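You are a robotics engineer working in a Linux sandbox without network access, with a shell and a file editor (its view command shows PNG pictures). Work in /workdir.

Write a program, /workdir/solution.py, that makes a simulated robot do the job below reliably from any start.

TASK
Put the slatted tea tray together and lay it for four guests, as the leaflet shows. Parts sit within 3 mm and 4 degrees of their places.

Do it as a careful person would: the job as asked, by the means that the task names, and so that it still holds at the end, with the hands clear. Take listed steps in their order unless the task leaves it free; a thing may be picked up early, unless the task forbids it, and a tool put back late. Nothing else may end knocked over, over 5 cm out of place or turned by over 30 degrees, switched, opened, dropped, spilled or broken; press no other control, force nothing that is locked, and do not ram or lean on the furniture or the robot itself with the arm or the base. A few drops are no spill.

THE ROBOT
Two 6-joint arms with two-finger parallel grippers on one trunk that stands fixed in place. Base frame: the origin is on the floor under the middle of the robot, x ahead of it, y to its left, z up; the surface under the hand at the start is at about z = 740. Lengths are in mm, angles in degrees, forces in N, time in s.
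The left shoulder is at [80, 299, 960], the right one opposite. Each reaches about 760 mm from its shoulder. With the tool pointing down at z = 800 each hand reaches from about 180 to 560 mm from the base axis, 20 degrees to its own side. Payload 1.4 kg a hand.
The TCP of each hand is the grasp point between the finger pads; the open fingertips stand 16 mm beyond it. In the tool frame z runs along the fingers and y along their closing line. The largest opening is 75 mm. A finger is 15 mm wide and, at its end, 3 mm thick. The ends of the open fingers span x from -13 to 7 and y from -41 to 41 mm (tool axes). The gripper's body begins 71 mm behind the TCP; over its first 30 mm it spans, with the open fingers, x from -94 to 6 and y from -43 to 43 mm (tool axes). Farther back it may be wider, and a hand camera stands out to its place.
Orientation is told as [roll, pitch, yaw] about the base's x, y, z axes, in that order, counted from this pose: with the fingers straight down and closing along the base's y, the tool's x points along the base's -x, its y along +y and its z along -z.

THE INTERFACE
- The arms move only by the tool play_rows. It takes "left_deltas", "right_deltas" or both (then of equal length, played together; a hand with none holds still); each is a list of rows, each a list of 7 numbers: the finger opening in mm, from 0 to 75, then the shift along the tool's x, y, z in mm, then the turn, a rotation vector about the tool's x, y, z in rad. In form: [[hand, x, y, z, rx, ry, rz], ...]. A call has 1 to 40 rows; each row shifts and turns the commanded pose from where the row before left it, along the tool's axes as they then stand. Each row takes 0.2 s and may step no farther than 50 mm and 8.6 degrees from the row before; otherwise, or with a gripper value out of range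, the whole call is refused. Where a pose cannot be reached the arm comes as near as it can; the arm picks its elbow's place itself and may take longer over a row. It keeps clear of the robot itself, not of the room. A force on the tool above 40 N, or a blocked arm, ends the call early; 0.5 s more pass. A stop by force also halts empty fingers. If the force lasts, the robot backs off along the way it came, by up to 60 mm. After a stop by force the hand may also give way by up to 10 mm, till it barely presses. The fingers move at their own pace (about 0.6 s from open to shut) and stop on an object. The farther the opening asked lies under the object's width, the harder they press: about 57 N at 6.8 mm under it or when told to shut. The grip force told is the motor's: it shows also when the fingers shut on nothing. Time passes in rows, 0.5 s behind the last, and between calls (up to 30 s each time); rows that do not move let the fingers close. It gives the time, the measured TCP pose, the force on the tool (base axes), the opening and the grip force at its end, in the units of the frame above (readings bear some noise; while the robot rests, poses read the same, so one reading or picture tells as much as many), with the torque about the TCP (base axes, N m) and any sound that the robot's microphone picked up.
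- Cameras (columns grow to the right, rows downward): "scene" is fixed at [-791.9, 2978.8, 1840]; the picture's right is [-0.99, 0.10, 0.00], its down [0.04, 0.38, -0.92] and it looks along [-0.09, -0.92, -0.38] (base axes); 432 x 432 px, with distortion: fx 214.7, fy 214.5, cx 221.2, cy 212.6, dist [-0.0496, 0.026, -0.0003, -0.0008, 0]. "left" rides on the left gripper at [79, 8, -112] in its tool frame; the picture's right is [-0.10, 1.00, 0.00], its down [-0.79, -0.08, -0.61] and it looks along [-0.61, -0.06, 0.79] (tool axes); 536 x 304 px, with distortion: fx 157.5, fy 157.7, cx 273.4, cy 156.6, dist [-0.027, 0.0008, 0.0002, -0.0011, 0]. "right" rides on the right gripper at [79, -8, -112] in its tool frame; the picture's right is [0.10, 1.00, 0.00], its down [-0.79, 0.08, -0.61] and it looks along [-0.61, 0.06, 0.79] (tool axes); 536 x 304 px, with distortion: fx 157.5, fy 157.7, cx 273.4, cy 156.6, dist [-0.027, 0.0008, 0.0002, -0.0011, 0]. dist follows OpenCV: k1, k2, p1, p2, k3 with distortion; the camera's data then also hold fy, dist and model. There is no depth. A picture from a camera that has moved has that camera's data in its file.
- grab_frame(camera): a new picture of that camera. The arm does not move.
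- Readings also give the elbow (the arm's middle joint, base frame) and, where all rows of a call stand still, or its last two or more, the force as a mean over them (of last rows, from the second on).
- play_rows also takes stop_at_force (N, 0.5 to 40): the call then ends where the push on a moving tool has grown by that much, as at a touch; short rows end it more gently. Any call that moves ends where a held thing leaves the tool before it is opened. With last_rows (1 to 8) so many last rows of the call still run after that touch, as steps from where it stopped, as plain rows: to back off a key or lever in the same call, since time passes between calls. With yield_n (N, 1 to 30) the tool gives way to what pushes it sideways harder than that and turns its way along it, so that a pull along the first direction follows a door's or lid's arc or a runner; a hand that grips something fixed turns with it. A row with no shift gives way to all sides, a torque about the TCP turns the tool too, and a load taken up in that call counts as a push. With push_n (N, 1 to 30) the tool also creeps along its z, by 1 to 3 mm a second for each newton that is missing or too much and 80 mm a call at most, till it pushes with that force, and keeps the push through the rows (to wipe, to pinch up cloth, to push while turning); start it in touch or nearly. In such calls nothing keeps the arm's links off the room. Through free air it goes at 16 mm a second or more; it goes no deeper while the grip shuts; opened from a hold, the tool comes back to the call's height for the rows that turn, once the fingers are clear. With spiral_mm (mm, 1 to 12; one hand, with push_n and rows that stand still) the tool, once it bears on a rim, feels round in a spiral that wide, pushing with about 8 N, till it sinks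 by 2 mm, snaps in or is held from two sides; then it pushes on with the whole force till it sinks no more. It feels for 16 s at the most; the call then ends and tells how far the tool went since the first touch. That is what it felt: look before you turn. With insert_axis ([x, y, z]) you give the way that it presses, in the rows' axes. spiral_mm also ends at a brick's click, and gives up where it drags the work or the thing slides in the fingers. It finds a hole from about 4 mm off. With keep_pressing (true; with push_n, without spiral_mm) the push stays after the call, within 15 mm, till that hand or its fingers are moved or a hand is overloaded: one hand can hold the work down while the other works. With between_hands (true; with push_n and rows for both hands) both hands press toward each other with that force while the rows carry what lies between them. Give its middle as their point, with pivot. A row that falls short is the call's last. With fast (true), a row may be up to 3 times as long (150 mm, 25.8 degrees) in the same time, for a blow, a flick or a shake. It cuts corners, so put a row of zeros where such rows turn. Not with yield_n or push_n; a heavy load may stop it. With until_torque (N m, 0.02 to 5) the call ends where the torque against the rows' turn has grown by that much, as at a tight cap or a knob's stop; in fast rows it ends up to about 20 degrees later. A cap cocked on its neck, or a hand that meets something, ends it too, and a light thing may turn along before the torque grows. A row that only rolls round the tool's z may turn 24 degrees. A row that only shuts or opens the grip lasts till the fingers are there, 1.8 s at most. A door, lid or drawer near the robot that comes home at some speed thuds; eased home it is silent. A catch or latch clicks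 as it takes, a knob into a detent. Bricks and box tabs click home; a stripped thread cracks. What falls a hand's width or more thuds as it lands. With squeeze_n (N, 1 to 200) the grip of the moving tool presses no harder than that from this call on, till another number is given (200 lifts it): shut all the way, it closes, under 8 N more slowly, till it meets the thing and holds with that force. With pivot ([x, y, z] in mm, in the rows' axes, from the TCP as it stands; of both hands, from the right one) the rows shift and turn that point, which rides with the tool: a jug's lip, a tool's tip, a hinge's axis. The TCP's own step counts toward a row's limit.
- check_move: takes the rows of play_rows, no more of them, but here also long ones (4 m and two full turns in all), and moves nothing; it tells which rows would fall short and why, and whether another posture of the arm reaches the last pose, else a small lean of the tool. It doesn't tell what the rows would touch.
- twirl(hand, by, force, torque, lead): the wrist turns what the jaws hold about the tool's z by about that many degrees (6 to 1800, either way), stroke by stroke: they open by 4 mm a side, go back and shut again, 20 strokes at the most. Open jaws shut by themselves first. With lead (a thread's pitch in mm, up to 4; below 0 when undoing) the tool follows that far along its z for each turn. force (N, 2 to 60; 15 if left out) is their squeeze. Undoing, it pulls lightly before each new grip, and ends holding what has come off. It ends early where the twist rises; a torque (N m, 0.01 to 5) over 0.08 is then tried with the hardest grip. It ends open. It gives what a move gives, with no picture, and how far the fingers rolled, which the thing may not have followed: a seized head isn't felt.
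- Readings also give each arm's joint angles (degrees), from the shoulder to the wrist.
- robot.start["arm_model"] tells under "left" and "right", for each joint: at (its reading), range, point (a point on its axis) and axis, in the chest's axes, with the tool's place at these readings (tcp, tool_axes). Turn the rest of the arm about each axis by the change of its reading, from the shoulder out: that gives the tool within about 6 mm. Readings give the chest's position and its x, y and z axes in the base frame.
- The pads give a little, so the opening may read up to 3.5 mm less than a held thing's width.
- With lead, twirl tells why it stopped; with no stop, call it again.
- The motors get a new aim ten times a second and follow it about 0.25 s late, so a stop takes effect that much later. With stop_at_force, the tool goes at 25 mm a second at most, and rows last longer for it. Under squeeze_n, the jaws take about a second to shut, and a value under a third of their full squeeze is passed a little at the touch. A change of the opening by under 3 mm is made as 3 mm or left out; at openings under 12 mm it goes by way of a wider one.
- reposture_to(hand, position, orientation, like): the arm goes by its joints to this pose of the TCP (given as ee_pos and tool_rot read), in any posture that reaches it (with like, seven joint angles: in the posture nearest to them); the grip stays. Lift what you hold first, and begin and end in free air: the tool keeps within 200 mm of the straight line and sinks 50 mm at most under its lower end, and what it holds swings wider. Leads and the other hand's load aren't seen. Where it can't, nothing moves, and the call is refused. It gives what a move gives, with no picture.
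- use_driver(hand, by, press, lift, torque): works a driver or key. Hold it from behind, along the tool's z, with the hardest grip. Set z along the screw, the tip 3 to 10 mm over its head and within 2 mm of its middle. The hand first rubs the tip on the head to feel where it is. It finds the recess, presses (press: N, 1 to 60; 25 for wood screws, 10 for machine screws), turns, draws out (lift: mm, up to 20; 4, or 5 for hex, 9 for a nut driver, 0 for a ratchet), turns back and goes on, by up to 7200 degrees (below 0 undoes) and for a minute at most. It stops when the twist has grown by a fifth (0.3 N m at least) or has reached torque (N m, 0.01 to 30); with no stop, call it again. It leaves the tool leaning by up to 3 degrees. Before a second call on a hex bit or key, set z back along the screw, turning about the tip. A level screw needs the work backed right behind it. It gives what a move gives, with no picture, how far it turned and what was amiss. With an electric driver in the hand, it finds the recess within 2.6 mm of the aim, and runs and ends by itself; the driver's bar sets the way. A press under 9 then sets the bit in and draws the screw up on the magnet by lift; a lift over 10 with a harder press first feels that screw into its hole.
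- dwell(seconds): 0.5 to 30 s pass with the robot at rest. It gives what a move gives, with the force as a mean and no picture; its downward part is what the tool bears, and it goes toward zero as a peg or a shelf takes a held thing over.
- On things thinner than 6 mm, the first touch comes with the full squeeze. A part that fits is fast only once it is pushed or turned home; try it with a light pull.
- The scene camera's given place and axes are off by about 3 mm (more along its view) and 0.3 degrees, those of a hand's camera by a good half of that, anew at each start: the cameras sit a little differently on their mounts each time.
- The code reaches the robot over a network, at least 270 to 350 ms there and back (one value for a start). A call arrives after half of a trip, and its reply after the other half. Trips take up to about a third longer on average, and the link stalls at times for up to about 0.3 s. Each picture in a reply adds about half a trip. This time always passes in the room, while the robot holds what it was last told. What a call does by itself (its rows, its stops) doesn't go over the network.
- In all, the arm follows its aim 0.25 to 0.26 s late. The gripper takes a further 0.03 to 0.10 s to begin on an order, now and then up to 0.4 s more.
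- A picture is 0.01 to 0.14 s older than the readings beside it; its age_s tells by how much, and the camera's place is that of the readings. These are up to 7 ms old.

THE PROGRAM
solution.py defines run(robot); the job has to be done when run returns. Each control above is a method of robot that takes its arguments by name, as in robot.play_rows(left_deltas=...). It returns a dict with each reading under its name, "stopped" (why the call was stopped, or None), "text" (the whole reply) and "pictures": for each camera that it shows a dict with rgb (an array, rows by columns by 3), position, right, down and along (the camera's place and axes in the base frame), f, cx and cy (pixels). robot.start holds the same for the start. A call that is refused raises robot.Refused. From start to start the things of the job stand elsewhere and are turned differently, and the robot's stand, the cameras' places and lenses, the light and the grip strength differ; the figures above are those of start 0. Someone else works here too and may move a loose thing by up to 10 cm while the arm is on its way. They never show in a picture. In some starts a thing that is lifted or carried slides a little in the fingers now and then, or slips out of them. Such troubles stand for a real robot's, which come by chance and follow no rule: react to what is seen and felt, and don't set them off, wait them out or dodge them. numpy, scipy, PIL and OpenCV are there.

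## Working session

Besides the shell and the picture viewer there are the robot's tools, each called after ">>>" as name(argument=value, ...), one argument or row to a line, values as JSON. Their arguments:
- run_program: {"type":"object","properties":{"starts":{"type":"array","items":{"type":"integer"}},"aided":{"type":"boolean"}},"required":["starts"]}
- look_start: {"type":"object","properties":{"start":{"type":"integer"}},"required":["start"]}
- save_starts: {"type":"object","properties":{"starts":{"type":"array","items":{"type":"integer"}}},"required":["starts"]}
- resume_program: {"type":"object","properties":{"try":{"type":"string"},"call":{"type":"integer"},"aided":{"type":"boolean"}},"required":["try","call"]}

Start 0 reads:
time: 0.0
left_ee_pos: [274.5, 284.7, 966.2]
left_tool_rot: [0.4, -0.2, 0.0]
left_force: [-0.2, 0.8, -0.9]
left_torque: [0.0, -0.03, 0.0]
left_grip_width: 74.9
left_grasp_force: 0.1
left_joint angles: [3.6, -3.0, 0.0, 110.6, 72.1, 90.4, 3.6]
left_elbow: [66.0, 299.9, 1224.1]
right_ee_pos: [315.3, -351.5, 988.1]
right_tool_rot: [-0.5, 0.7, 0.0]
right_force: [-0.1, -0.1, 1.0]
right_torque: [-0.01, -0.01, 0.02]
right_grip_width: 74.9
right_grasp_force: 0.1
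right_joint angles: [-9.4, 7.4, 0.0, 94.9, 78.3, 90.6, -9.4]
right_elbow: [113.0, -309.1, 1222.0]
chest position: [0.0, 0.2, 960.1]
chest axes: [[1.0, 0.0, 0.0], [0.0, 1.0, 0.0], [0.0, 0.0, 1.0]]
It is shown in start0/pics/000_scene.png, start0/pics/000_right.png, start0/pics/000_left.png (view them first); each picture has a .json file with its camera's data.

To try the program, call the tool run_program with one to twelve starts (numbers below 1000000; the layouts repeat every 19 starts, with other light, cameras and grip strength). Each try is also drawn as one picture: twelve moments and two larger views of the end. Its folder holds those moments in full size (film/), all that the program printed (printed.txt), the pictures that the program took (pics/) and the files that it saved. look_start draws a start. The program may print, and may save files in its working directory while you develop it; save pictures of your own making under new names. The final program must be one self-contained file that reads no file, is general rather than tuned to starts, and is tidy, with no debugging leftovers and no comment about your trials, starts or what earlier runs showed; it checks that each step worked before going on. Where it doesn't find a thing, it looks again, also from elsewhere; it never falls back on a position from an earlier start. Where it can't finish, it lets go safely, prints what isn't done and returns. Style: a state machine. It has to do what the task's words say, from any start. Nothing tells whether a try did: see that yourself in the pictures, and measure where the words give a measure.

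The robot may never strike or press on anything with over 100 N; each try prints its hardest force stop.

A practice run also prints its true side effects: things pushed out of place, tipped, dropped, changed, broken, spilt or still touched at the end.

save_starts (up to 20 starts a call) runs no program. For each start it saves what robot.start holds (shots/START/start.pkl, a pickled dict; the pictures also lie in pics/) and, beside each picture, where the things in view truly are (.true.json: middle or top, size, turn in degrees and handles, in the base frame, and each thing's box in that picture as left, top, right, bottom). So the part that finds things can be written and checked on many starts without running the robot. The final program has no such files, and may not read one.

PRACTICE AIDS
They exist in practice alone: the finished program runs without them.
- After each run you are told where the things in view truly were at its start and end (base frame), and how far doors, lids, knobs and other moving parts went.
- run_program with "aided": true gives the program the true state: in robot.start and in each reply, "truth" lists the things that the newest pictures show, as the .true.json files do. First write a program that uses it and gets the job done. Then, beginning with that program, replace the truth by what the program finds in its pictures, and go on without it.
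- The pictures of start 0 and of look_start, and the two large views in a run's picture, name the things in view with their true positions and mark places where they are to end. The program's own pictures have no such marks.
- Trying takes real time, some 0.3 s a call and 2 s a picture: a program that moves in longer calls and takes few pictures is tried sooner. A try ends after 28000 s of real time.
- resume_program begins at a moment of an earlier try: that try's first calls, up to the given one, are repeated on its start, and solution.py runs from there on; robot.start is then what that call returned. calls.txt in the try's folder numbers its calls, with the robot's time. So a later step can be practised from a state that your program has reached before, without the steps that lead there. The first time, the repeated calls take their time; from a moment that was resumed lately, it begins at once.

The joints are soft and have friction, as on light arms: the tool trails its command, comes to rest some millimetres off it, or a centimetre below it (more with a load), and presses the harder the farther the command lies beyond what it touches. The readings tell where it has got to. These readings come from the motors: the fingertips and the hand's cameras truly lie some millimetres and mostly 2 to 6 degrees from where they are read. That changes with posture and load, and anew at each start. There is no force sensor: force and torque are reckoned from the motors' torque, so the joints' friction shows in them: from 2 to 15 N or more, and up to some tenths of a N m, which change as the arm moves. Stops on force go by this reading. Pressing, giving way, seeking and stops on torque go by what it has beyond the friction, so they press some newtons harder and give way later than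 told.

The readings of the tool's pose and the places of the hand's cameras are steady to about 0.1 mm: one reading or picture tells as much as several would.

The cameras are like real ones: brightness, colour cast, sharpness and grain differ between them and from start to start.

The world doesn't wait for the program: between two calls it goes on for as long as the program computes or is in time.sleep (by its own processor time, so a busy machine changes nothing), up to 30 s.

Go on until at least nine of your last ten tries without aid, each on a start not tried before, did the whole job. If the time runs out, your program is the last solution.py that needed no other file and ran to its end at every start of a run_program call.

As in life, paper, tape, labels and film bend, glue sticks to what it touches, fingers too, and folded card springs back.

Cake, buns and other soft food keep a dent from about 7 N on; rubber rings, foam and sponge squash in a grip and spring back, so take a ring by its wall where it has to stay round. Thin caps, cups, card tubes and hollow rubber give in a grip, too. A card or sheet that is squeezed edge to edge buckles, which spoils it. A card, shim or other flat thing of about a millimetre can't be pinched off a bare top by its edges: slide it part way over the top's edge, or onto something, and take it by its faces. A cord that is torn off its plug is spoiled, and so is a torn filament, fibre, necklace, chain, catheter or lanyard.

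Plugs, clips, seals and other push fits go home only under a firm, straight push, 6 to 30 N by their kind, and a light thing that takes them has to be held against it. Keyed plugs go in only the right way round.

```bash
cd /workdir; ls -laR . | head -50; cat start0/pics/*.json; nproc; free -g; python3 -c "import cv2, scipy, numpy; print(cv2.__version__, scipy.__version__, numpy.__version__)"
```

```text
.:
total 16
drwxr-xr-x  4 agent agent 4096 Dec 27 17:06 .
drwxr-xr-x 22 root  root  4096 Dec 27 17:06 ..
drwxr-xr-x  2 agent agent 4096 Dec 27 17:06 pics
drwxr-xr-x  3 agent agent 4096 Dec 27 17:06 start0

./pics:
total 8
drwxr-xr-x 2 agent agent 4096 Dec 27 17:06 .
drwxr-xr-x 4 agent agent 4096 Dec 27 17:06 ..

./start0:
total 12
drwxr-xr-x 3 agent agent 4096 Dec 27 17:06 .
drwxr-xr-x 4 agent agent 4096 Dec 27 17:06 ..
drwxr-xr-x 2 agent agent 4096 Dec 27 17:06 pics

./start0/pics:
total 796
drwxr-xr-x 2 agent agent   4096 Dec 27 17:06 .
drwxr-xr-x 3 agent agent   4096 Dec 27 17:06 ..
-rw-r--r-- 1 agent agent    273 Jan  1  1970 000_left.json
-rw-r--r-- 1 agent agent 264243 Jan  1  1970 000_left.png
-rw-r--r-- 1 agent agent    273 Jan  1  1970 000_right.json
-rw-r--r-- 1 agent agent 268195 Jan  1  1970 000_right.png
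-rw-r--r-- 1 agent agent    275 Jan  1  1970 000_scene.json
-rw-r--r-- 1 agent agent 254118 Jan  1  1970 000_scene.png
{"position": [194.7, 290.9, 1078.1], "right": [0.0969, 0.9953, 0.0076], "down": [0.7848, -0.0812, 0.6144], "along": [0.6121, -0.0535, -0.789], "f": 157.5, "cx": 273.4, "cy": 156.6, "fy": 157.7, "dist": [-0.027, 0.0008, 0.0002, -0.0011, 0], "model": "radial", "age_s": 0.03}{"position": [237.8, -358.5, 1100.6], "right": [-0.0979, 0.9952, -0.0061], "down": [0.7947, 0.0818, 0.6013], "along": [0.599, 0.054, -0.799], "f": 157.5, "cx": 273.4, "cy": 156.6, "fy": 157.7, "dist": [-0.027, 0.0008, 0.0002, -0.0011, 0], "model": "radial", "age_s": 0.046}{"position": [-791.9, 2978.8, 1840.0], "right": [-0.995, 0.0997, 0.0], "down": [0.0381, 0.3801, -0.9241], "along": [-0.0922, -0.9195, -0.382], "f": 214.7, "cx": 221.2, "cy": 212.6, "fy": 214.5, "dist": [-0.0496, 0.026, -0.0003, -0.0008, 0], "model": "radial", "age_s": 0.072}2
               total        used        free      shared  buff/cache   available
Mem:               3           0           3           0           0           3
Swap:              0           0           0
4.12.0 1.16.1 2.3.5
```

View /workdir/start0/pics/000_scene.png

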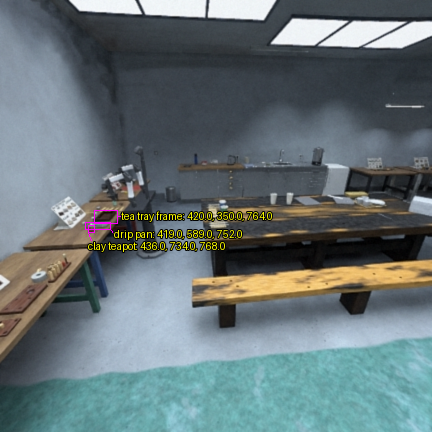

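View /workdir/start0/pics/000_right.png

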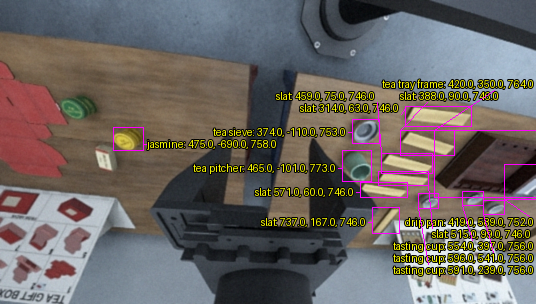

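View /workdir/start0/pics/000_left.png

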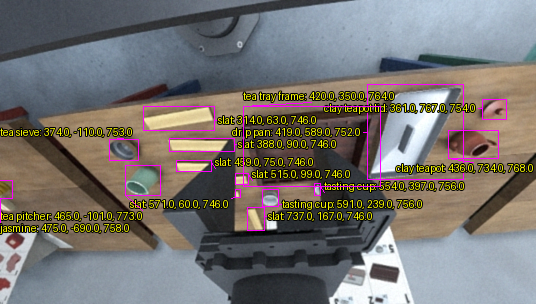

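>>> save_starts(
  starts=[0,1,2,3,4,5,6,7,8,9,10,11,12,13,14,15,16,17,18],
)

```text
shots/0: start.pkl, pics/000_scene.true.json, pics/000_right.true.json, pics/000_left.true.json
shots/1: start.pkl, pics/000_scene.true.json, pics/000_right.true.json, pics/000_left.true.json
shots/2: start.pkl, pics/000_scene.true.json, pics/000_right.true.json, pics/000_left.true.json
shots/3: start.pkl, pics/000_scene.true.json, pics/000_right.true.json, pics/000_left.true.json
shots/4: start.pkl, pics/000_scene.true.json, pics/000_right.true.json, pics/000_left.true.json
shots/5: start.pkl, pics/000_scene.true.json, pics/000_right.true.json, pics/000_left.true.json
shots/6: start.pkl, pics/000_scene.true.json, pics/000_right.true.json, pics/000_left.true.json
shots/7: start.pkl, pics/000_scene.true.json, pics/000_right.true.json, pics/000_left.true.json
shots/8: start.pkl, pics/000_scene.true.json, pics/000_right.true.json, pics/000_left.true.json
shots/9: start.pkl, pics/000_scene.true.json, pics/000_right.true.json, pics/000_left.true.json
shots/10: start.pkl, pics/000_scene.true.json, pics/000_right.true.json, pics/000_left.true.json
shots/11: start.pkl, pics/000_scene.true.json, pics/000_right.true.json, pics/000_left.true.json
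shots/12: start.pkl, pics/000_scene.true.json, pics/000_right.true.json, pics/000_left.true.json
shots/13: start.pkl, pics/000_scene.true.json, pics/000_right.true.json, pics/000_left.true.json
shots/14: start.pkl, pics/000_scene.true.json, pics/000_right.true.json, pics/000_left.true.json
shots/15: start.pkl, pics/000_scene.true.json, pics/000_right.true.json, pics/000_left.true.json
shots/16: start.pkl, pics/000_scene.true.json, pics/000_right.true.json, pics/000_left.true.json
shots/17: start.pkl, pics/000_scene.true.json, pics/000_right.true.json, pics/000_left.true.json
shots/18: start.pkl, pics/000_scene.true.json, pics/000_right.true.json, pics/000_left.true.json
```

```bash
cd /workdir; ls shots/0 shots/0/pics; cat shots/0/pics/*.true.json; python3 -c "
import pickle
d=pickle.load(open('shots/0/start.pkl','rb'))
for k,v in d.items():
    if k=='pictures':
        for c,p in v.items(): print(c,{a:(b if a!='rgb' else b.shape) for a,b in p.items()})
    else: print(k,v)
"
```

```text
shots/0:
pics
start.pkl

shots/0/pics:
000_left.json
000_left.png
000_left.true.json
000_right.json
000_right.png
000_right.true.json
000_scene.json
000_scene.png
000_scene.true.json
{"time_s": 0.0, "things": [{"name": "drip pan", "centre": [419.0, 589.0, 752.0], "size": [234.0, 134.0, 25.0], "yaw": 2.0, "tilt": 0, "foot_top_z": [740.0, 765.0], "box": [367, 84, 463, 179]}, {"name": "slat", "centre": [314.0, 63.0, 746.0], "size": [30.0, 158.0, 12.0], "yaw": 3.0, "tilt": 0, "foot_top_z": [740.0, 752.0], "box": [143, 106, 214, 130]}, {"name": "slat", "centre": [388.0, 90.0, 746.0], "size": [30.0, 158.0, 12.0], "yaw": -7.0, "tilt": 0, "foot_top_z": [740.0, 752.0], "box": [169, 138, 234, 151]}, {"name": "slat", "centre": [459.0, 75.0, 746.0], "size": [30.0, 158.0, 12.0], "yaw": -7.0, "tilt":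 0, "foot_top_z": [740.0, 752.0], "box": [176, 160, 211, 171]}, {"name": "slat", "centre": [515.0, 99.0, 746.0], "size": [30.0, 158.0, 12.0], "yaw": 0.0, "tilt": 0, "foot_top_z": [740.0, 752.0], "box": [235, 173, 248, 184]}, {"name": "slat", "centre": [571.0, 60.0, 746.0], "size": [30.0, 158.0, 12.0], "yaw": -4.0, "tilt": 0, "foot_top_z": [740.0, 752.0], "box": [235, 189, 240, 197]}, {"name": "slat", "centre": [737.0, 167.0, 746.0], "size": [30.0, 158.0, 12.0], "yaw": 94.0, "tilt": 0, "foot_top_z": [740.0, 752.0], "box": [247, 207, 264, 230]}, {"name": "clay teapot", "centre": [436.0, 734.0, 768.0], "size": [113.0, 57.0, 57.0], "yaw": -87.0, "tilt": 0, "foot_top_z": [740.0, 797.0], "box": [448, 130, 498, 158]}, {"name": "clay teapot lid", "centre": [361.0, 767.0, 754.0], "size": [42.0, 42.0, 29.0], "yaw": -117.0, "tilt": 0, "foot_top_z": [740.0, 769.0], "box": [482, 99, 506, 119]}, {"name": "tea pitcher", "centre": [465.0, -101.0, 773.0], "size": [57.0, 56.0, 66.0], "yaw": 40.0, "tilt": 0, "foot_top_z": [740.0, 806.0], "box": [125, 165, 160, 195]}, {"name": "tea sieve", "centre": [374.0, -110.0, 753.0], "size": [58.0, 58.0, 26.0], "yaw": -77.0, "tilt": 0, "foot_top_z": [740.0, 766.0], "box": [109, 139, 138, 160]}, {"name": "tasting cup", "centre": [554.0, 397.0, 756.0], "size": [48.0, 47.0, 32.0], "yaw": 27.0, "tilt": 0, "foot_top_z": [740.0, 772.0], "box": [314, 183, 320, 195]}, {"name": "tasting cup", "centre": [596.0, 541.0, 756.0], "size": [48.0, 47.0, 32.0], "yaw": -177.0, "tilt": 0, "foot_top_z": [740.0, 772.0]}, {"name": "tasting cup", "centre": [591.0, 239.0, 756.0], "size": [48.0, 47.0, 32.0], "yaw": 106.0, "tilt": 0, "foot_top_z": [740.0, 772.0], "box": [262, 189, 278, 206]}, {"name": "tea tray frame", "centre": [420.0, 350.0, 764.0], "size": [272.0, 176.0, 48.0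], "yaw": -90.0, "tilt": 0, "foot_top_z": [740.0, 788.0], "box": [243, 106, 380, 186]}, {"name": "jasmine", "centre": [475.0, -690.0, 758.0], "size": [46.0, 46.0, 36.0], "yaw": -65.0, "tilt": 0, "foot_top_z": [740.0, 776.0], "box": [-11, 180, 12, 198]}]}{"time_s": 0.0, "things": [{"name": "drip pan", "centre": [419.0, 589.0, 752.0], "size": [234.0, 134.0, 25.0], "yaw": 2.0, "tilt": 0, "foot_top_z": [740.0, 765.0], "box": [504, 164, 554, 199]}, {"name": "slat", "centre": [314.0, 63.0, 746.0], "size": [30.0, 158.0, 12.0], "yaw": 3.0, "tilt": 0, "foot_top_z": [740.0, 752.0], "box": [405, 106, 471, 126]}, {"name": "slat", "centre": [388.0, 90.0, 746.0], "size": [30.0, 158.0, 12.0], "yaw": -7.0, "tilt": 0, "foot_top_z": [740.0, 752.0], "box": [400, 130, 454, 155]}, {"name": "slat", "centre": [459.0, 75.0, 746.0], "size": [30.0, 158.0, 12.0], "yaw": -7.0, "tilt": 0, "foot_top_z": [740.0, 752.0], "box": [381, 153, 432, 173]}, {"name": "slat", "centre": [515.0, 99.0, 746.0], "size": [30.0, 158.0, 12.0], "yaw": 0.0, "tilt": 0, "foot_top_z": [740.0, 752.0], "box": [378, 171, 428, 185]}, {"name": "slat", "centre": [571.0, 60.0, 746.0], "size": [30.0, 158.0, 12.0], "yaw": -4.0, "tilt": 0, "foot_top_z": [740.0, 752.0], "box": [360, 182, 407, 197]}, {"name": "slat", "centre": [737.0, 167.0, 746.0], "size": [30.0, 158.0, 12.0], "yaw": 94.0, "tilt": 0, "foot_top_z": [740.0, 752.0], "box": [372, 207, 399, 233]}, {"name": "clay teapot", "centre": [436.0, 734.0, 768.0], "size": [113.0, 57.0, 57.0], "yaw": -87.0, "tilt": 0, "foot_top_z": [740.0, 797.0]}, {"name": "clay teapot lid", "centre": [361.0, 767.0, 754.0], "size": [42.0, 42.0, 29.0], "yaw": -117.0, "tilt": 0, "foot_top_z": [740.0, 769.0]}, {"name": "tea pitcher", "centre": [465.0, -101.0, 773.0], "size": [57.0, 56.0, 66.0], "yaw": 40.0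, "tilt": 0, "foot_top_z": [740.0, 806.0], "box": [342, 150, 371, 181]}, {"name": "tea sieve", "centre": [374.0, -110.0, 753.0], "size": [58.0, 58.0, 26.0], "yaw": -77.0, "tilt": 0, "foot_top_z": [740.0, 766.0], "box": [352, 119, 379, 143]}, {"name": "tasting cup", "centre": [554.0, 397.0, 756.0], "size": [48.0, 47.0, 32.0], "yaw": 27.0, "tilt": 0, "foot_top_z": [740.0, 772.0], "box": [462, 191, 483, 205]}, {"name": "tasting cup", "centre": [596.0, 541.0, 756.0], "size": [48.0, 47.0, 32.0], "yaw": -177.0, "tilt": 0, "foot_top_z": [740.0, 772.0], "box": [483, 200, 504, 214]}, {"name": "tasting cup", "centre": [591.0, 239.0, 756.0], "size": [48.0, 47.0, 32.0], "yaw": 106.0, "tilt": 0, "foot_top_z": [740.0, 772.0], "box": [418, 193, 438, 208]}, {"name": "tea tray frame", "centre": [420.0, 350.0, 764.0], "size": [272.0, 176.0, 48.0], "yaw": -90.0, "tilt": 0, "foot_top_z": [740.0, 788.0], "box": [434, 130, 554, 197]}, {"name": "jasmine", "centre": [475.0, -690.0, 758.0], "size": [46.0, 46.0, 36.0], "yaw": -65.0, "tilt": 0, "foot_top_z": [740.0, 776.0], "box": [113, 127, 143, 150]}]}{"time_s": 0.0, "things": [{"name": "drip pan", "centre": [419.0, 589.0, 752.0], "size": [234.0, 134.0, 25.0], "yaw": 2.0, "tilt": 0, "foot_top_z": [740.0, 765.0], "box": [85, 222, 110, 229]}, {"name": "slat", "centre": [314.0, 63.0, 746.0], "size": [30.0, 158.0, 12.0], "yaw": 3.0, "tilt": 0, "foot_top_z": [740.0, 752.0]}, {"name": "slat", "centre": [388.0, 90.0, 746.0], "size": [30.0, 158.0, 12.0], "yaw": -7.0, "tilt": 0, "foot_top_z": [740.0, 752.0]}, {"name": "slat", "centre": [459.0, 75.0, 746.0], "size": [30.0, 158.0, 12.0], "yaw": -7.0, "tilt": 0, "foot_top_z": [740.0, 752.0]}, {"name": "slat", "centre": [515.0, 99.0, 746.0], "size": [30.0, 158.0, 12.0], "yaw": 0.0, "tilt": 0, "foot_top_z": [740.0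, 752.0]}, {"name": "slat", "centre": [571.0, 60.0, 746.0], "size": [30.0, 158.0, 12.0], "yaw": -4.0, "tilt": 0, "foot_top_z": [740.0, 752.0]}, {"name": "slat", "centre": [737.0, 167.0, 746.0], "size": [30.0, 158.0, 12.0], "yaw": 94.0, "tilt": 0, "foot_top_z": [740.0, 752.0]}, {"name": "clay teapot", "centre": [436.0, 734.0, 768.0], "size": [113.0, 57.0, 57.0], "yaw": -87.0, "tilt": 0, "foot_top_z": [740.0, 797.0], "box": [88, 225, 94, 232]}, {"name": "clay teapot lid", "centre": [361.0, 767.0, 754.0], "size": [42.0, 42.0, 29.0], "yaw": -117.0, "tilt": 0, "foot_top_z": [740.0, 769.0]}, {"name": "tea pitcher", "centre": [465.0, -101.0, 773.0], "size": [57.0, 56.0, 66.0], "yaw": 40.0, "tilt": 0, "foot_top_z": [740.0, 806.0]}, {"name": "tea sieve", "centre": [374.0, -110.0, 753.0], "size": [58.0, 58.0, 26.0], "yaw": -77.0, "tilt": 0, "foot_top_z": [740.0, 766.0]}, {"name": "tasting cup", "centre": [554.0, 397.0, 756.0], "size": [48.0, 47.0, 32.0], "yaw": 27.0, "tilt": 0, "foot_top_z": [740.0, 772.0]}, {"name": "tasting cup", "centre": [596.0, 541.0, 756.0], "size": [48.0, 47.0, 32.0], "yaw": -177.0, "tilt": 0, "foot_top_z": [740.0, 772.0]}, {"name": "tasting cup", "centre": [591.0, 239.0, 756.0], "size": [48.0, 47.0, 32.0], "yaw": 106.0, "tilt": 0, "foot_top_z": [740.0, 772.0]}, {"name": "tea tray frame", "centre": [420.0, 350.0, 764.0], "size": [272.0, 176.0, 48.0], "yaw": -90.0, "tilt": 0, "foot_top_z": [740.0, 788.0], "box": [94, 210, 117, 223]}, {"name": "jasmine", "centre": [475.0, -690.0, 758.0], "size": [46.0, 46.0, 36.0], "yaw": -65.0, "tilt": 0, "foot_top_z": [740.0, 776.0]}]}stopped None
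text time: 0.0
left_ee_pos: [274.5, 284.7, 966.2]
left_tool_rot: [0.4, -0.2, 0.0]
left_force: [-0.2, 0.8, -0.9]
left_torque: [0.0, -0.03, 0.0]
left_grip_width: 74.9
left_grasp_force: 0.1
left_joint angles: [3.6, -3.0, 0.0, 110.6, 72.1, 90.4, 3.6]
left_elbow: [66.0, 299.9, 1224.1]
right_ee_pos: [315.3, -351.5, 988.1]
right_tool_rot: [-0.5, 0.7, 0.0]
right_force: [-0.1, -0.1, 1.0]
right_torque: [-0.01, -0.01, 0.02]
right_grip_width: 74.9
right_grasp_force: 0.1
right_joint angles: [-9.4, 7.4, 0.0, 94.9, 78.3, 90.6, -9.4]
right_elbow: [113.0, -309.1, 1222.0]
chest position: [0.0, 0.2, 960.1]
chest axes: [[1.0, 0.0, 0.0], [0.0, 1.0, 0.0], [0.0, 0.0, 1.0]]
time 0.0
left_ee_pos [274.5, 284.7, 966.2]
left_tool_rot [0.4, -0.2, 0.0]
left_force [-0.2, 0.8, -0.9]
left_torque [0.0, -0.03, 0.0]
left_grip_width 74.9
left_grasp_force 0.1
left_joint angles [3.6, -3.0, 0.0, 110.6, 72.1, 90.4, 3.6]
left_elbow [66.0, 299.9, 1224.1]
right_ee_pos [315.3, -351.5, 988.1]
right_tool_rot [-0.5, 0.7, 0.0]
right_force [-0.1, -0.1, 1.0]
right_torque [-0.01, -0.01, 0.02]
right_grip_width 74.9
right_grasp_force 0.1
right_joint angles [-9.4, 7.4, 0.0, 94.9, 78.3, 90.6, -9.4]
right_elbow [113.0, -309.1, 1222.0]
chest position [0.0, 0.2, 960.1]
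chest axes [[1.0, 0.0, 0.0], [0.0, 1.0, 0.0], [0.0, 0.0, 1.0]]
scene {'position': array([-791.9, 2978.8, 1840. ]), 'right': array([-0.995 ,  0.0997,  0.    ]), 'down': array([ 0.0381,  0.3801, -0.9241]), 'along': array([-0.0922, -0.9195, -0.382 ]), 'f': 214.7, 'cx': 221.2, 'cy': 212.6, 'fy': 214.5, 'dist': array([-0.0496,  0.026 , -0.0003, -0.0008,  0.    ]), 'model': 'radial', 'age_s': 0.072, 'rgb': (432, 432, 3)}
right {'position': array([ 237.8, -358.5, 1100.6]), 'right': array([-0.0979,  0.9952, -0.0061]), 'down': array([0.7947, 0.0818, 0.6013]), 'along': array([ 0.599,  0.054, -0.799]), 'f': 157.5, 'cx': 273.4, 'cy': 156.6, 'fy': 157.7, 'dist': array([-0.027 ,  0.0008,  0.0002, -0.0011,  0.    ]), 'model': 'radial', 'age_s': 0.046, 'rgb': (304, 536, 3)}
left {'position': array([ 194.7,  290.9, 1078.1]), 'right': array([0.0969, 0.9953, 0.0076]), 'down': array([ 0.7848, -0.0812,  0.6144]), 'along': array([ 0.6121, -0.0535, -0.789 ]), 'f': 157.5, 'cx': 273.4, 'cy': 156.6, 'fy': 157.7, 'dist': array([-0.027 ,  0.0008,  0.0002, -0.0011,  0.    ]), 'model': 'radial', 'age_s': 0.03, 'rgb': (304, 536, 3)}
arm_model {'left': {'at': [3.59, -2.97, 0.0, 110.63, 72.14, 90.37, 3.62], 'range': [[-148.0, 173.0], [-88.0, 118.0], [0.0, 0.0], [2.0, 175.0], [-88.0, 88.0], [2.0, 178.0], [-118.0, 118.0]], 'point': [[60.0, 300.0, -40.9], [80.0, 298.7, 0.0], [80.0, 298.7, 0.0], [66.3, 299.6, 263.6], [317.5, 283.8, 246.5], [357.1, 281.4, 172.7], [317.9, 284.1, 137.2]], 'axis': [[0.0, 0.0, -1.0], [0.0626, 0.998, 0.0], [0.0, 0.0, 0.0], [0.0626, 0.998, 0.0], [0.0626, 0.998, 0.0], [0.998, -0.0626, 0.0037], [-0.004, -0.0062, 1.0]], 'slides': [False, False, False, False, False, False, False], 'tcp': [274.4, 284.8, 6.1], 'tool_axes': [[-1.0, -0.0006, -0.0041], [-0.0007, 1.0, 0.0062], [0.004, 0.0062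, -1.0]]}, 'right': {'at': [-9.43, 7.43, 0.0, 94.93, 78.28, 90.61, -9.43], 'range': [[-148.0, 173.0], [-88.0, 118.0], [0.0, 0.0], [2.0, 175.0], [-88.0, 88.0], [2.0, 178.0], [-118.0, 118.0]], 'point': [[60.0, -300.0, -40.9], [79.7, -303.3, 0.0], [79.7, -303.3, 0.0], [113.4, -308.8, 261.8], [362.2, -350.2, 267.9], [400.3, -356.5, 193.5], [360.9, -350.4, 158.6]], 'axis': [[0.0, 0.0, 1.0], [0.1638, 0.9865, 0.0], [0.0, 0.0, 0.0], [0.1638, 0.9865, 0.0], [0.1638, 0.9865, 0.0], [-0.9864, 0.1638, 0.0112], [-0.0127, -0.0086, -0.9999]], 'slides': [False, False, False, False, False, False, False], 'tcp': [315.3, -351.5, 28.2], 'tool_axes': [[-0.9999, 0.0, 0.0127], [-0.0001, 1.0, -0.0086], [-0.0127, -0.0086, -0.9999]]}}
```

```bash
cd /workdir; mkdir -p v; cat > list_truth.py <<'E'
import json,glob,pickle
for s in range(19):
    th={}
    for c in ['scene','left','right']:
        for t in json.load(open(f'shots/{s}/pics/000_{c}.true.json'))['things']:
            th[(t['name'],tuple(t['centre']))]=t
    d=pickle.load(open(f'shots/{s}/start.pkl','rb'))
    print('==',s,d['left_ee_pos'],d['right_ee_pos'],d['chest position'],d['pictures']['scene']['position'], d['pictures']['left']['f'],d['pictures']['left']['rgb'].shape)
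    for k,t in sorted(th.items()):
        print('   ',t['name'],t['centre'],t['size'],t['yaw'],{a:b for a,b in t.items() if a not in('name','centre','size','yaw','box','foot_top_z','tilt')} or '')
E
python3 list_truth.py | head -230
```

```text
== 0 [274.5, 284.7, 966.2] [315.3, -351.5, 988.1] [0.0, 0.2, 960.1] [-791.9 2978.8 1840. ] 157.5 (304, 536, 3)
    clay teapot [436.0, 734.0, 768.0] [113.0, 57.0, 57.0] -87.0 
    clay teapot lid [361.0, 767.0, 754.0] [42.0, 42.0, 29.0] -117.0 
    drip pan [419.0, 589.0, 752.0] [234.0, 134.0, 25.0] 2.0 
    jasmine [475.0, -690.0, 758.0] [46.0, 46.0, 36.0] -65.0 
    slat [314.0, 63.0, 746.0] [30.0, 158.0, 12.0] 3.0 
    slat [388.0, 90.0, 746.0] [30.0, 158.0, 12.0] -7.0 
    slat [459.0, 75.0, 746.0] [30.0, 158.0, 12.0] -7.0 
    slat [515.0, 99.0, 746.0] [30.0, 158.0, 12.0] 0.0 
    slat [571.0, 60.0, 746.0] [30.0, 158.0, 12.0] -4.0 
    slat [737.0, 167.0, 746.0] [30.0, 158.0, 12.0] 94.0 
    tasting cup [554.0, 397.0, 756.0] [48.0, 47.0, 32.0] 27.0 
    tasting cup [591.0, 239.0, 756.0] [48.0, 47.0, 32.0] 106.0 
    tasting cup [596.0, 541.0, 756.0] [48.0, 47.0, 32.0] -177.0 
    tea pitcher [465.0, -101.0, 773.0] [57.0, 56.0, 66.0] 40.0 
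    tea sieve [374.0, -110.0, 753.0] [58.0, 58.0, 26.0] -77.0 
    tea tray frame [420.0, 350.0, 764.0] [272.0, 176.0, 48.0] -90.0 
== 1 [234.7, 355.5, 965.7] [317.3, -347.3, 964.2] [0.0, -0.1, 960.1] [-2518.9  3751.1  2141.8] 157.5 (304, 536, 3)
    clay teapot [318.0, 859.0, 768.0] [113.0, 57.0, 57.0] -161.0 
    clay teapot lid [448.0, 744.0, 754.0] [42.0, 42.0, 29.0] 41.0 
    drip pan [339.0, 600.0, 752.0] [234.0, 134.0, 25.0] -2.0 
    slat [231.0, 61.0, 746.0] [30.0, 158.0, 12.0] -6.0 
    slat [298.0, 110.0, 746.0] [30.0, 158.0, 12.0] -1.0 
    slat [352.0, 71.0, 746.0] [30.0, 158.0, 12.0] 5.0 
    slat [413.0, 79.0, 746.0] [30.0, 158.0, 12.0] -2.0 
    slat [464.0, 75.0, 746.0] [30.0, 158.0, 12.0] 0.0 
    slat [522.0, 92.0, 746.0] [30.0, 158.0, 12.0] 175.0 
    tasting cup [487.0, 309.0, 756.0] [48.0, 47.0, 32.0] -19.0 
    tasting cup [497.0, 227.0, 756.0] [48.0, 47.0, 32.0] 38.0 
    tasting cup [505.0, 387.0, 756.0] [48.0, 47.0, 32.0] 121.0 
    tasting cup [515.0, 544.0, 756.0] [48.0, 47.0, 32.0] 67.0 
    tea pitcher [545.0, -111.0, 773.0] [57.0, 56.0, 66.0] -35.0 
    tea sieve [330.0, -109.0, 753.0] [58.0, 58.0, 26.0] 169.0 
    tea tray frame [320.0, 350.0, 764.0] [272.0, 176.0, 48.0] -90.0 
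== 2 [277.7, 281.6, 966.2] [311.9, -359.3, 961.7] [0.1, -0.0, 960.2] [-600.8 2376.  2164.9] 157.5 (304, 536, 3)
    clay teapot [462.0, 853.0, 768.0] [113.0, 57.0, 57.0] -55.0 
    clay teapot lid [547.0, 677.0, 754.0] [42.0, 42.0, 29.0] -93.0 
    drip pan [357.0, 591.0, 752.0] [234.0, 134.0, 25.0] 5.0 
    jasmine [425.0, -690.0, 758.0] [46.0, 46.0, 36.0] -65.0 
    slat [243.0, 313.0, 746.0] [30.0, 158.0, 12.0] 3.0 
    slat [292.0, 78.0, 746.0] [30.0, 158.0, 12.0] -15.0 
    slat [402.0, 83.0, 746.0] [30.0, 158.0, 12.0] -6.0 
    slat [462.0, 94.0, 746.0] [30.0, 158.0, 12.0] 1.0 
    slat [526.0, 107.0, 746.0] [30.0, 158.0, 12.0] -6.0 
    slat [583.0, 84.0, 746.0] [30.0, 158.0, 12.0] 1.0 
    tasting cup [559.0, 412.0, 756.0] [48.0, 47.0, 32.0] -119.0 
    tasting cup [565.0, 609.0, 756.0] [48.0, 47.0, 32.0] -2.0 
    tasting cup [571.0, 290.0, 756.0] [48.0, 47.0, 32.0] 39.0 
    tea pitcher [472.0, -67.0, 773.0] [57.0, 56.0, 66.0] -78.0 
    tea sieve [312.0, -89.0, 753.0] [58.0, 58.0, 26.0] 176.0 
    tea tray frame [370.0, 350.0, 764.0] [272.0, 176.0, 48.0] -90.0 
== 3 [273.3, 4.3, 968.5] [360.9, -284.1, 967.8] [-0.1, -0.0, 960.0] [ 875.  2844.4 2239.3] 157.5 (304, 536, 3)
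    clay teapot [802.0, 307.0, 768.0] [113.0, 57.0, 57.0] 14.0 
    clay teapot lid [694.0, 362.0, 754.0] [42.0, 42.0, 29.0] 7.0 
    drip pan [644.0, 195.0, 752.0] [234.0, 134.0, 25.0] -52.0 
    slat [209.0, -121.0, 746.0] [30.0, 158.0, 12.0] -52.0 
    slat [236.0, -198.0, 746.0] [30.0, 158.0, 12.0] -44.0 
    slat [342.0, -176.0, 746.0] [30.0, 158.0, 12.0] -47.0 
    slat [354.0, -240.0, 746.0] [30.0, 158.0, 12.0] -49.0 
    slat [423.0, -276.0, 746.0] [30.0, 158.0, 12.0] -47.0 
    slat [465.0, -411.0, 746.0] [30.0, 158.0, 12.0] 32.0 
    tasting cup [531.0, -193.0, 756.0] [48.0, 47.0, 32.0] -120.0 
    tasting cup [593.0, -151.0, 756.0] [48.0, 47.0, 32.0] -35.0 
    tasting cup [635.0, -73.0, 756.0] [48.0, 47.0, 32.0] -37.0 
    tasting cup [699.0, 1.0, 756.0] [48.0, 47.0, 32.0] 34.0 
    tea pitcher [413.0, -466.0, 773.0] [57.0, 56.0, 66.0] -47.0 
    tea sieve [253.0, -379.0, 753.0] [58.0, 58.0, 26.0] 44.0 
    tea tray frame [474.0, 21.0, 764.0] [272.0, 176.0, 48.0] -135.0 
== 4 [300.3, 437.1, 1010.6] [270.8, 22.4, 968.2] [0.0, 0.1, 960.1] [-846.7 2473.  2314.1] 157.5 (304, 536, 3)
    clay teapot [509.0, 823.0, 768.0] [113.0, 57.0, 57.0] 29.0 
    clay teapot lid [235.0, 908.0, 754.0] [42.0, 42.0, 29.0] 101.0 
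    drip pan [326.0, 629.0, 752.0] [234.0, 134.0, 25.0] 0.0 
    slat [240.0, 166.0, 746.0] [30.0, 158.0, 12.0] 2.0 
    slat [295.0, 149.0, 746.0] [30.0, 158.0, 12.0] 1.0 
    slat [357.0, 135.0, 746.0] [30.0, 158.0, 12.0] -6.0 
    slat [415.0, 149.0, 746.0] [30.0, 158.0, 12.0] 0.0 
    slat [479.0, 146.0, 746.0] [30.0, 158.0, 12.0] 2.0 
    slat [609.0, 63.0, 746.0] [30.0, 158.0, 12.0] 3.0 
    tasting cup [460.0, 365.0, 756.0] [48.0, 47.0, 32.0] -89.0 
    tasting cup [466.0, 481.0, 756.0] [48.0, 47.0, 32.0] -119.0 
    tasting cup [469.0, 283.0, 756.0] [48.0, 47.0, 32.0] -87.0 
    tasting cup [512.0, 690.0, 756.0] [48.0, 47.0, 32.0] 54.0 
    tea pitcher [478.0, 0.0, 773.0] [57.0, 56.0, 66.0] -39.0 
    tea sieve [365.0, -100.0, 753.0] [58.0, 58.0, 26.0] 68.0 
    tea tray frame [320.0, 400.0, 764.0] [272.0, 176.0, 48.0] -90.0 
== 5 [268.5, 331.3, 966.4] [312.7, -359.9, 965.3] [-0.0, -0.0, 960.1] [-1019.9  2764.7  2326.3] 157.5 (304, 536, 3)
    clay teapot [388.0, 793.0, 768.0] [113.0, 57.0, 57.0] -15.0 
    clay teapot lid [285.0, 768.0, 754.0] [42.0, 42.0, 29.0] -4.0 
    drip pan [382.0, 601.0, 752.0] [234.0, 134.0, 25.0] 0.0 
    slat [260.0, 108.0, 746.0] [30.0, 158.0, 12.0] 15.0 
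    slat [344.0, 53.0, 746.0] [30.0, 158.0, 12.0] 169.0 
    slat [408.0, 20.0, 746.0] [30.0, 158.0, 12.0] -179.0 
    slat [471.0, 106.0, 746.0] [30.0, 158.0, 12.0] -1.0 
    slat [525.0, 91.0, 746.0] [30.0, 158.0, 12.0] 1.0 
    slat [615.0, 12.0, 746.0] [30.0, 158.0, 12.0] -25.0 
    tasting cup [535.0, 404.0, 756.0] [48.0, 47.0, 32.0] -154.0 
    tasting cup [537.0, 309.0, 756.0] [48.0, 47.0, 32.0] -78.0 
    tasting cup [596.0, 521.0, 756.0] [48.0, 47.0, 32.0] 88.0 
    tasting cup [600.0, 232.0, 756.0] [48.0, 47.0, 32.0] -113.0 
    tea pitcher [486.0, -49.0, 773.0] [57.0, 56.0, 66.0] 67.0 
    tea sieve [427.0, -156.0, 753.0] [58.0, 58.0, 26.0] -174.0 
    tea tray frame [370.0, 350.0, 764.0] [272.0, 176.0, 48.0] -90.0 
== 6 [309.0, 289.1, 966.2] [310.3, -372.0, 965.0] [0.1, -0.1, 959.9] [-332.7 2499.7 1572.9] 157.5 (304, 536, 3)
    clay teapot [434.0, 774.0, 768.0] [113.0, 57.0, 57.0] -100.0 
    clay teapot lid [254.0, 714.0, 754.0] [42.0, 42.0, 29.0] -74.0 
    drip pan [395.0, 590.0, 752.0] [234.0, 134.0, 25.0] 0.0 
    slat [277.0, 79.0, 746.0] [30.0, 158.0, 12.0] -3.0 
    slat [341.0, 114.0, 746.0] [30.0, 158.0, 12.0] 1.0 
    slat [401.0, 67.0, 746.0] [30.0, 158.0, 12.0] -6.0 
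    slat [476.0, 74.0, 746.0] [30.0, 158.0, 12.0] 1.0 
    slat [525.0, 91.0, 746.0] [30.0, 158.0, 12.0] 1.0 
    slat [646.0, 15.0, 746.0] [30.0, 158.0, 12.0] -72.0 
    tasting cup [521.0, 334.0, 756.0] [48.0, 47.0, 32.0] 154.0 
    tasting cup [573.0, 544.0, 756.0] [48.0, 47.0, 32.0] 125.0 
    tasting cup [594.0, 206.0, 756.0] [48.0, 47.0, 32.0] 125.0 
    tasting cup [600.0, 293.0, 756.0] [48.0, 47.0, 32.0] 84.0 
    tea pitcher [471.0, -95.0, 773.0] [57.0, 56.0, 66.0] -11.0 
    tea sieve [315.0, -127.0, 753.0] [58.0, 58.0, 26.0] 99.0 
    tea tray frame [370.0, 350.0, 764.0] [272.0, 176.0, 48.0] -90.0 
== 7 [174.8, 528.8, 1022.8] [271.5, -20.5, 968.3] [-0.0, -0.1, 960.0] [-716.8 2778.7 1591.3] 157.5 (304, 536, 3)
    clay teapot [458.0, 823.0, 768.0] [113.0, 57.0, 57.0] 138.0 
    clay teapot lid [295.0, 817.0, 754.0] [42.0, 42.0, 29.0] -4.0 
    drip pan [377.0, 614.0, 752.0] [234.0, 134.0, 25.0] -16.0 
    slat [285.0, 77.0, 746.0] [30.0, 158.0, 12.0] 1.0 
    slat [357.0, 78.0, 746.0] [30.0, 158.0, 12.0] 0.0 
    slat [409.0, 61.0, 746.0] [30.0, 158.0, 12.0] 4.0 
    slat [472.0, 103.0, 746.0] [30.0, 158.0, 12.0] 3.0 
    slat [531.0, 122.0, 746.0] [30.0, 158.0, 12.0] -1.0 
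    slat [659.0, 32.0, 746.0] [30.0, 158.0, 12.0] 67.0 
    tasting cup [497.0, 470.0, 756.0] [48.0, 47.0, 32.0] -91.0 
    tasting cup [562.0, 380.0, 756.0] [48.0, 47.0, 32.0] 155.0 
    tasting cup [564.0, 551.0, 756.0] [48.0, 47.0, 32.0] 150.0 
    tea pitcher [476.0, -135.0, 773.0] [57.0, 56.0, 66.0] 58.0 
    tea sieve [323.0, -75.0, 753.0] [58.0, 58.0, 26.0] 21.0 
    tea tray frame [370.0, 350.0, 764.0] [272.0, 176.0, 48.0] -90.0 
== 8 [313.1, 395.5, 1015.4] [315.0, -346.7, 962.6] [0.1, -0.0, 959.6] [-285.7 2433.6 1728.5] 157.5 (304, 536, 3)
    clay teapot [332.0, 766.0, 768.0] [113.0, 57.0, 57.0] -119.0 
    clay teapot lid [237.0, 779.0, 754.0] [42.0, 42.0, 29.0] -17.0 
    drip pan [329.0, 597.0, 752.0] [234.0, 134.0, 25.0] 1.0 
    slat [231.0, 119.0, 746.0] [30.0, 158.0, 12.0] 0.0 
    slat [283.0, 89.0, 746.0] [30.0, 158.0, 12.0] 5.0 
    slat [364.0, 77.0, 746.0] [30.0, 158.0, 12.0] 0.0 
    slat [427.0, 107.0, 746.0] [30.0, 158.0, 12.0] -1.0 
    slat [475.0, 91.0, 746.0] [30.0, 158.0, 12.0] 1.0 
    slat [547.0, 105.0, 746.0] [30.0, 158.0, 12.0] 6.0 
    tasting cup [480.0, 236.0, 756.0] [48.0, 47.0, 32.0] -92.0 
    tasting cup [484.0, 413.0, 756.0] [48.0, 47.0, 32.0] 126.0 
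    tasting cup [529.0, 314.0, 756.0] [48.0, 47.0, 32.0] 58.0 
    tasting cup [545.0, 522.0, 756.0] [48.0, 47.0, 32.0] 87.0 
    tea pitcher [670.0, 72.0, 773.0] [57.0, 56.0, 66.0] -50.0 
    tea sieve [406.0, -79.0, 753.0] [58.0, 58.0, 26.0] 113.0 
    tea tray frame [320.0, 350.0, 764.0] [272.0, 176.0, 48.0] -90.0 
== 9 [171.0, 532.5, 966.2] [312.2, -359.6, 964.7] [0.1, 0.2, 960.0] [-624.8 2590.3 1608.9] 157.5 (304, 536, 3)
    clay teapot [535.0, 779.0, 768.0] [113.0, 57.0, 57.0] 47.0 
    clay teapot lid [369.0, 786.0, 754.0] [42.0, 42.0, 29.0] 151.0 
    drip pan [416.0, 614.0, 752.0] [234.0, 134.0, 25.0] -5.0 
    slat [332.0, 116.0, 746.0] [30.0, 158.0, 12.0] -9.0 
    slat [394.0, 86.0, 746.0] [30.0, 158.0, 12.0] 1.0 
    slat [449.0, 118.0, 746.0] [30.0, 158.0, 12.0] -4.0 
    slat [512.0, 88.0, 746.0] [30.0, 158.0, 12.0] 5.0 
    slat [571.0, 105.0, 746.0] [30.0, 158.0, 12.0] -2.0 
    slat [654.0, 59.0, 746.0] [30.0, 158.0, 12.0] -10.0 
    tasting cup [556.0, 438.0, 756.0] [48.0, 47.0, 32.0] -106.0 
    tasting cup [590.0, 350.0, 756.0] [48.0, 47.0, 32.0] -89.0 
    tasting cup [618.0, 531.0, 756.0] [48.0, 47.0, 32.0] 151.0 
    tasting cup [665.0, 318.0, 756.0] [48.0, 47.0, 32.0] -96.0 
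    tea pitcher [382.0, -199.0, 773.0] [57.0, 56.0, 66.0] -89.0 
    tea sieve [354.0, -56.0, 753.0] [58.0, 58.0, 26.0] 117.0 
    tea tray frame [420.0, 350.0, 764.0] [272.0, 176.0, 48.0] -90.0 
== 10 [303.9, 470.5, 990.0] [271.4, 35.9, 968.1] [0.1, 0.1, 959.9] [ -841.9 -2470.4  1666.6] 157.5 (304, 536, 3)
    clay teapot [459.0, 770.0, 768.0] [113.0, 57.0, 57.0] 161.0 
    clay teapot lid [258.0, 765.0, 754.0] [42.0, 42.0, 29.0] 132.0 
    drip pan [309.0, 593.0, 752.0] [234.0, 134.0, 25.0] 0.0 
    slat [209.0, 95.0, 746.0] [30.0, 158.0, 12.0] 1.0 
    slat [301.0, 73.0, 746.0] [30.0, 158.0, 12.0] -5.0 
    slat [365.0, 78.0, 746.0] [30.0, 158.0, 12.0] -178.0 
    slat [415.0, 99.0, 746.0] [30.0, 158.0, 12.0] 0.0 
    slat [485.0, 68.0, 746.0] [30.0, 158.0, 12.0] -3.0 
    slat [635.0, 34.0, 746.0] [30.0, 158.0, 12.0] 47.0 
    tasting cup [451.0, 331.0, 756.0] [48.0, 47.0, 32.0] -94.0 
    tasting cup [528.0, 318.0, 756.0] [48.0, 47.0, 32.0] 116.0 
    tasting cup [529.0, 421.0, 756.0] [48.0, 47.0, 32.0] -55.0 
    tasting cup [539.0, 538.0, 756.0] [48.0, 47.0, 32.0] -109.0 
    tea pitcher [271.0, -118.0, 773.0] [57.0, 56.0, 66.0] 70.0 
    tea sieve [396.0, -80.0, 753.0] [58.0, 58.0, 26.0] -72.0 
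    tea tray frame [320.0, 350.0, 764.0] [272.0, 176.0, 48.0] -90.0 
== 11 [270.1, -34.1, 969.2] [157.7, -537.7, 964.7] [-0.0, 0.0, 960.0] [ -940.3 -2343.2  2251.5] 157.5 (304, 536, 3)
    clay teapot [456.0, 217.0, 768.0] [113.0, 57.0, 57.0] -73.0 
    clay teapot lid [298.0, 162.0, 754.0] [42.0, 42.0, 29.0] -74.0 
    drip pan [361.0, -9.0, 752.0] [234.0, 134.0, 25.0] 1.0 
    slat [233.0, -534.0, 746.0] [30.0, 158.0, 12.0] -1.0 
    slat [299.0, -519.0, 746.0] [30.0, 158.0, 12.0] 2.0 
    slat [359.0, -507.0, 746.0] [30.0, 158.0, 12.0] -5.0 
    slat [414.0, -531.0, 746.0] [30.0, 158.0, 12.0] -1.0 
    slat [470.0, -535.0, 746.0] [30.0, 158.0, 12.0] 5.0 
    slat [544.0, -501.0, 746.0] [30.0, 158.0, 12.0] -4.0 
    tasting cup [473.0, -281.0, 756.0] [48.0, 47.0, 32.0] 136.0 
    tasting cup [517.0, -362.0, 756.0] [48.0, 47.0, 32.0] -6.0 
    tasting cup [529.0, -97.0, 756.0] [48.0, 47.0, 32.0] 149.0 
    tea pitcher [401.0, -684.0, 773.0] [57.0, 56.0, 66.0] 139.0 
    tea sieve [302.0, -736.0, 753.0] [58.0, 58.0, 26.0] -25.0 
    tea tray frame [320.0, -250.0, 764.0] [272.0, 176.0, 48.0] -90.0 
== 12 [157.8, 537.6, 992.1] [272.1, 9.4, 968.5] [-0.2, -0.2, 959.8] [-967.9 3525.4 1812.9] 157.5 (304, 536, 3)
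    clay teapot [407.0, 774.0, 768.0] [113.0, 57.0, 57.0] 155.0 
    clay teapot lid [300.0, 735.0, 754.0] [42.0, 42.0, 29.0] -104.0 
    drip pan [322.0, 605.0, 752.0] [234.0, 134.0, 25.0] -3.0 
    slat [223.0, 81.0, 746.0] [30.0, 158.0, 12.0] -2.0 
    slat [289.0, 61.0, 746.0] [30.0, 158.0, 12.0] -5.0 
    slat [359.0, 77.0, 746.0] [30.0, 158.0, 12.0] -6.0 
    slat [416.0, 115.0, 746.0] [30.0, 158.0, 12.0] -2.0 
    slat [475.0, 91.0, 746.0] [30.0, 158.0, 12.0] 1.0 
    slat [621.0, 97.0, 746.0] [30.0, 158.0, 12.0] -77.0 
    tasting cup [464.0, 448.0, 756.0] [48.0, 47.0, 32.0] -72.0 
    tasting cup [475.0, 298.0, 756.0] [48.0, 47.0, 32.0] 150.0 
    tasting cup [551.0, 534.0, 756.0] [48.0, 47.0, 32.0] 33.0 
    tea pitcher [342.0, -135.0, 773.0] [57.0, 56.0, 66.0] 150.0 
    tea sieve [599.0, -5.0, 753.0] [58.0, 58.0, 26.0] 88.0 
    tea tray frame [320.0, 350.0, 764.0] [272.0, 176.0, 48.0] -90.0 
== 13 [274.4, -1.7, 968.5] [318.1, -410.5, 967.2] [-0.1, 0.2, 960.1] [  -40.3 -2348.   1396.3] 157.5 (304, 536, 3)
    clay teapot [505.0, 196.0, 768.0] [113.0, 57.0, 57.0] -100.0 
    clay teapot lid [242.0, 150.0, 754.0] [42.0, 42.0, 29.0] 149.0 
    drip pan [328.0, 12.0, 752.0] [234.0, 134.0, 25.0] -3.0 
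    slat [220.0, -518.0, 746.0] [30.0, 158.0, 12.0] -6.0 
    slat [288.0, -524.0, 746.0] [30.0, 158.0, 12.0] -4.0 
    slat [348.0, -491.0, 746.0] [30.0, 158.0, 12.0] -2.0 
    slat [409.0, -482.0, 746.0] [30.0, 158.0, 12.0] 9.0 
    slat [492.0, -503.0, 746.0] [30.0, 158.0, 12.0] -10.0 
    slat [602.0, -597.0, 746.0] [30.0, 158.0, 12.0] 5.0 
    tasting cup [483.0, -260.0, 756.0] [48.0, 47.0, 32.0] 31.0 
    tasting cup [491.0, -167.0, 756.0] [48.0, 47.0, 32.0] -80.0 
```

```bash
cd /workdir; cat > mont.py <<'E'
import pickle,cv2,numpy as np
for g in range(0,19,4):
    rows=[]
    for s in range(g,min(g+4,19)):
        d=pickle.load(open(f'shots/{s}/start.pkl','rb'))['pictures']
        r=np.hstack([d['left']['rgb'][::-1,::-1],d['right']['rgb'][::-1,::-1]])
        r=np.ascontiguousarray(r)
        cv2.putText(r,str(s),(5,20),0,0.7,(255,255,0),2)
        rows.append(r)
    im=np.vstack(rows)
    cv2.imwrite(f'v/m{g}.png',cv2.resize(im[:,:,::-1],None,fx=1.5,fy=1.5,interpolation=cv2.INTER_CUBIC))
E
python3 mont.py
```

```text
(no output)
```

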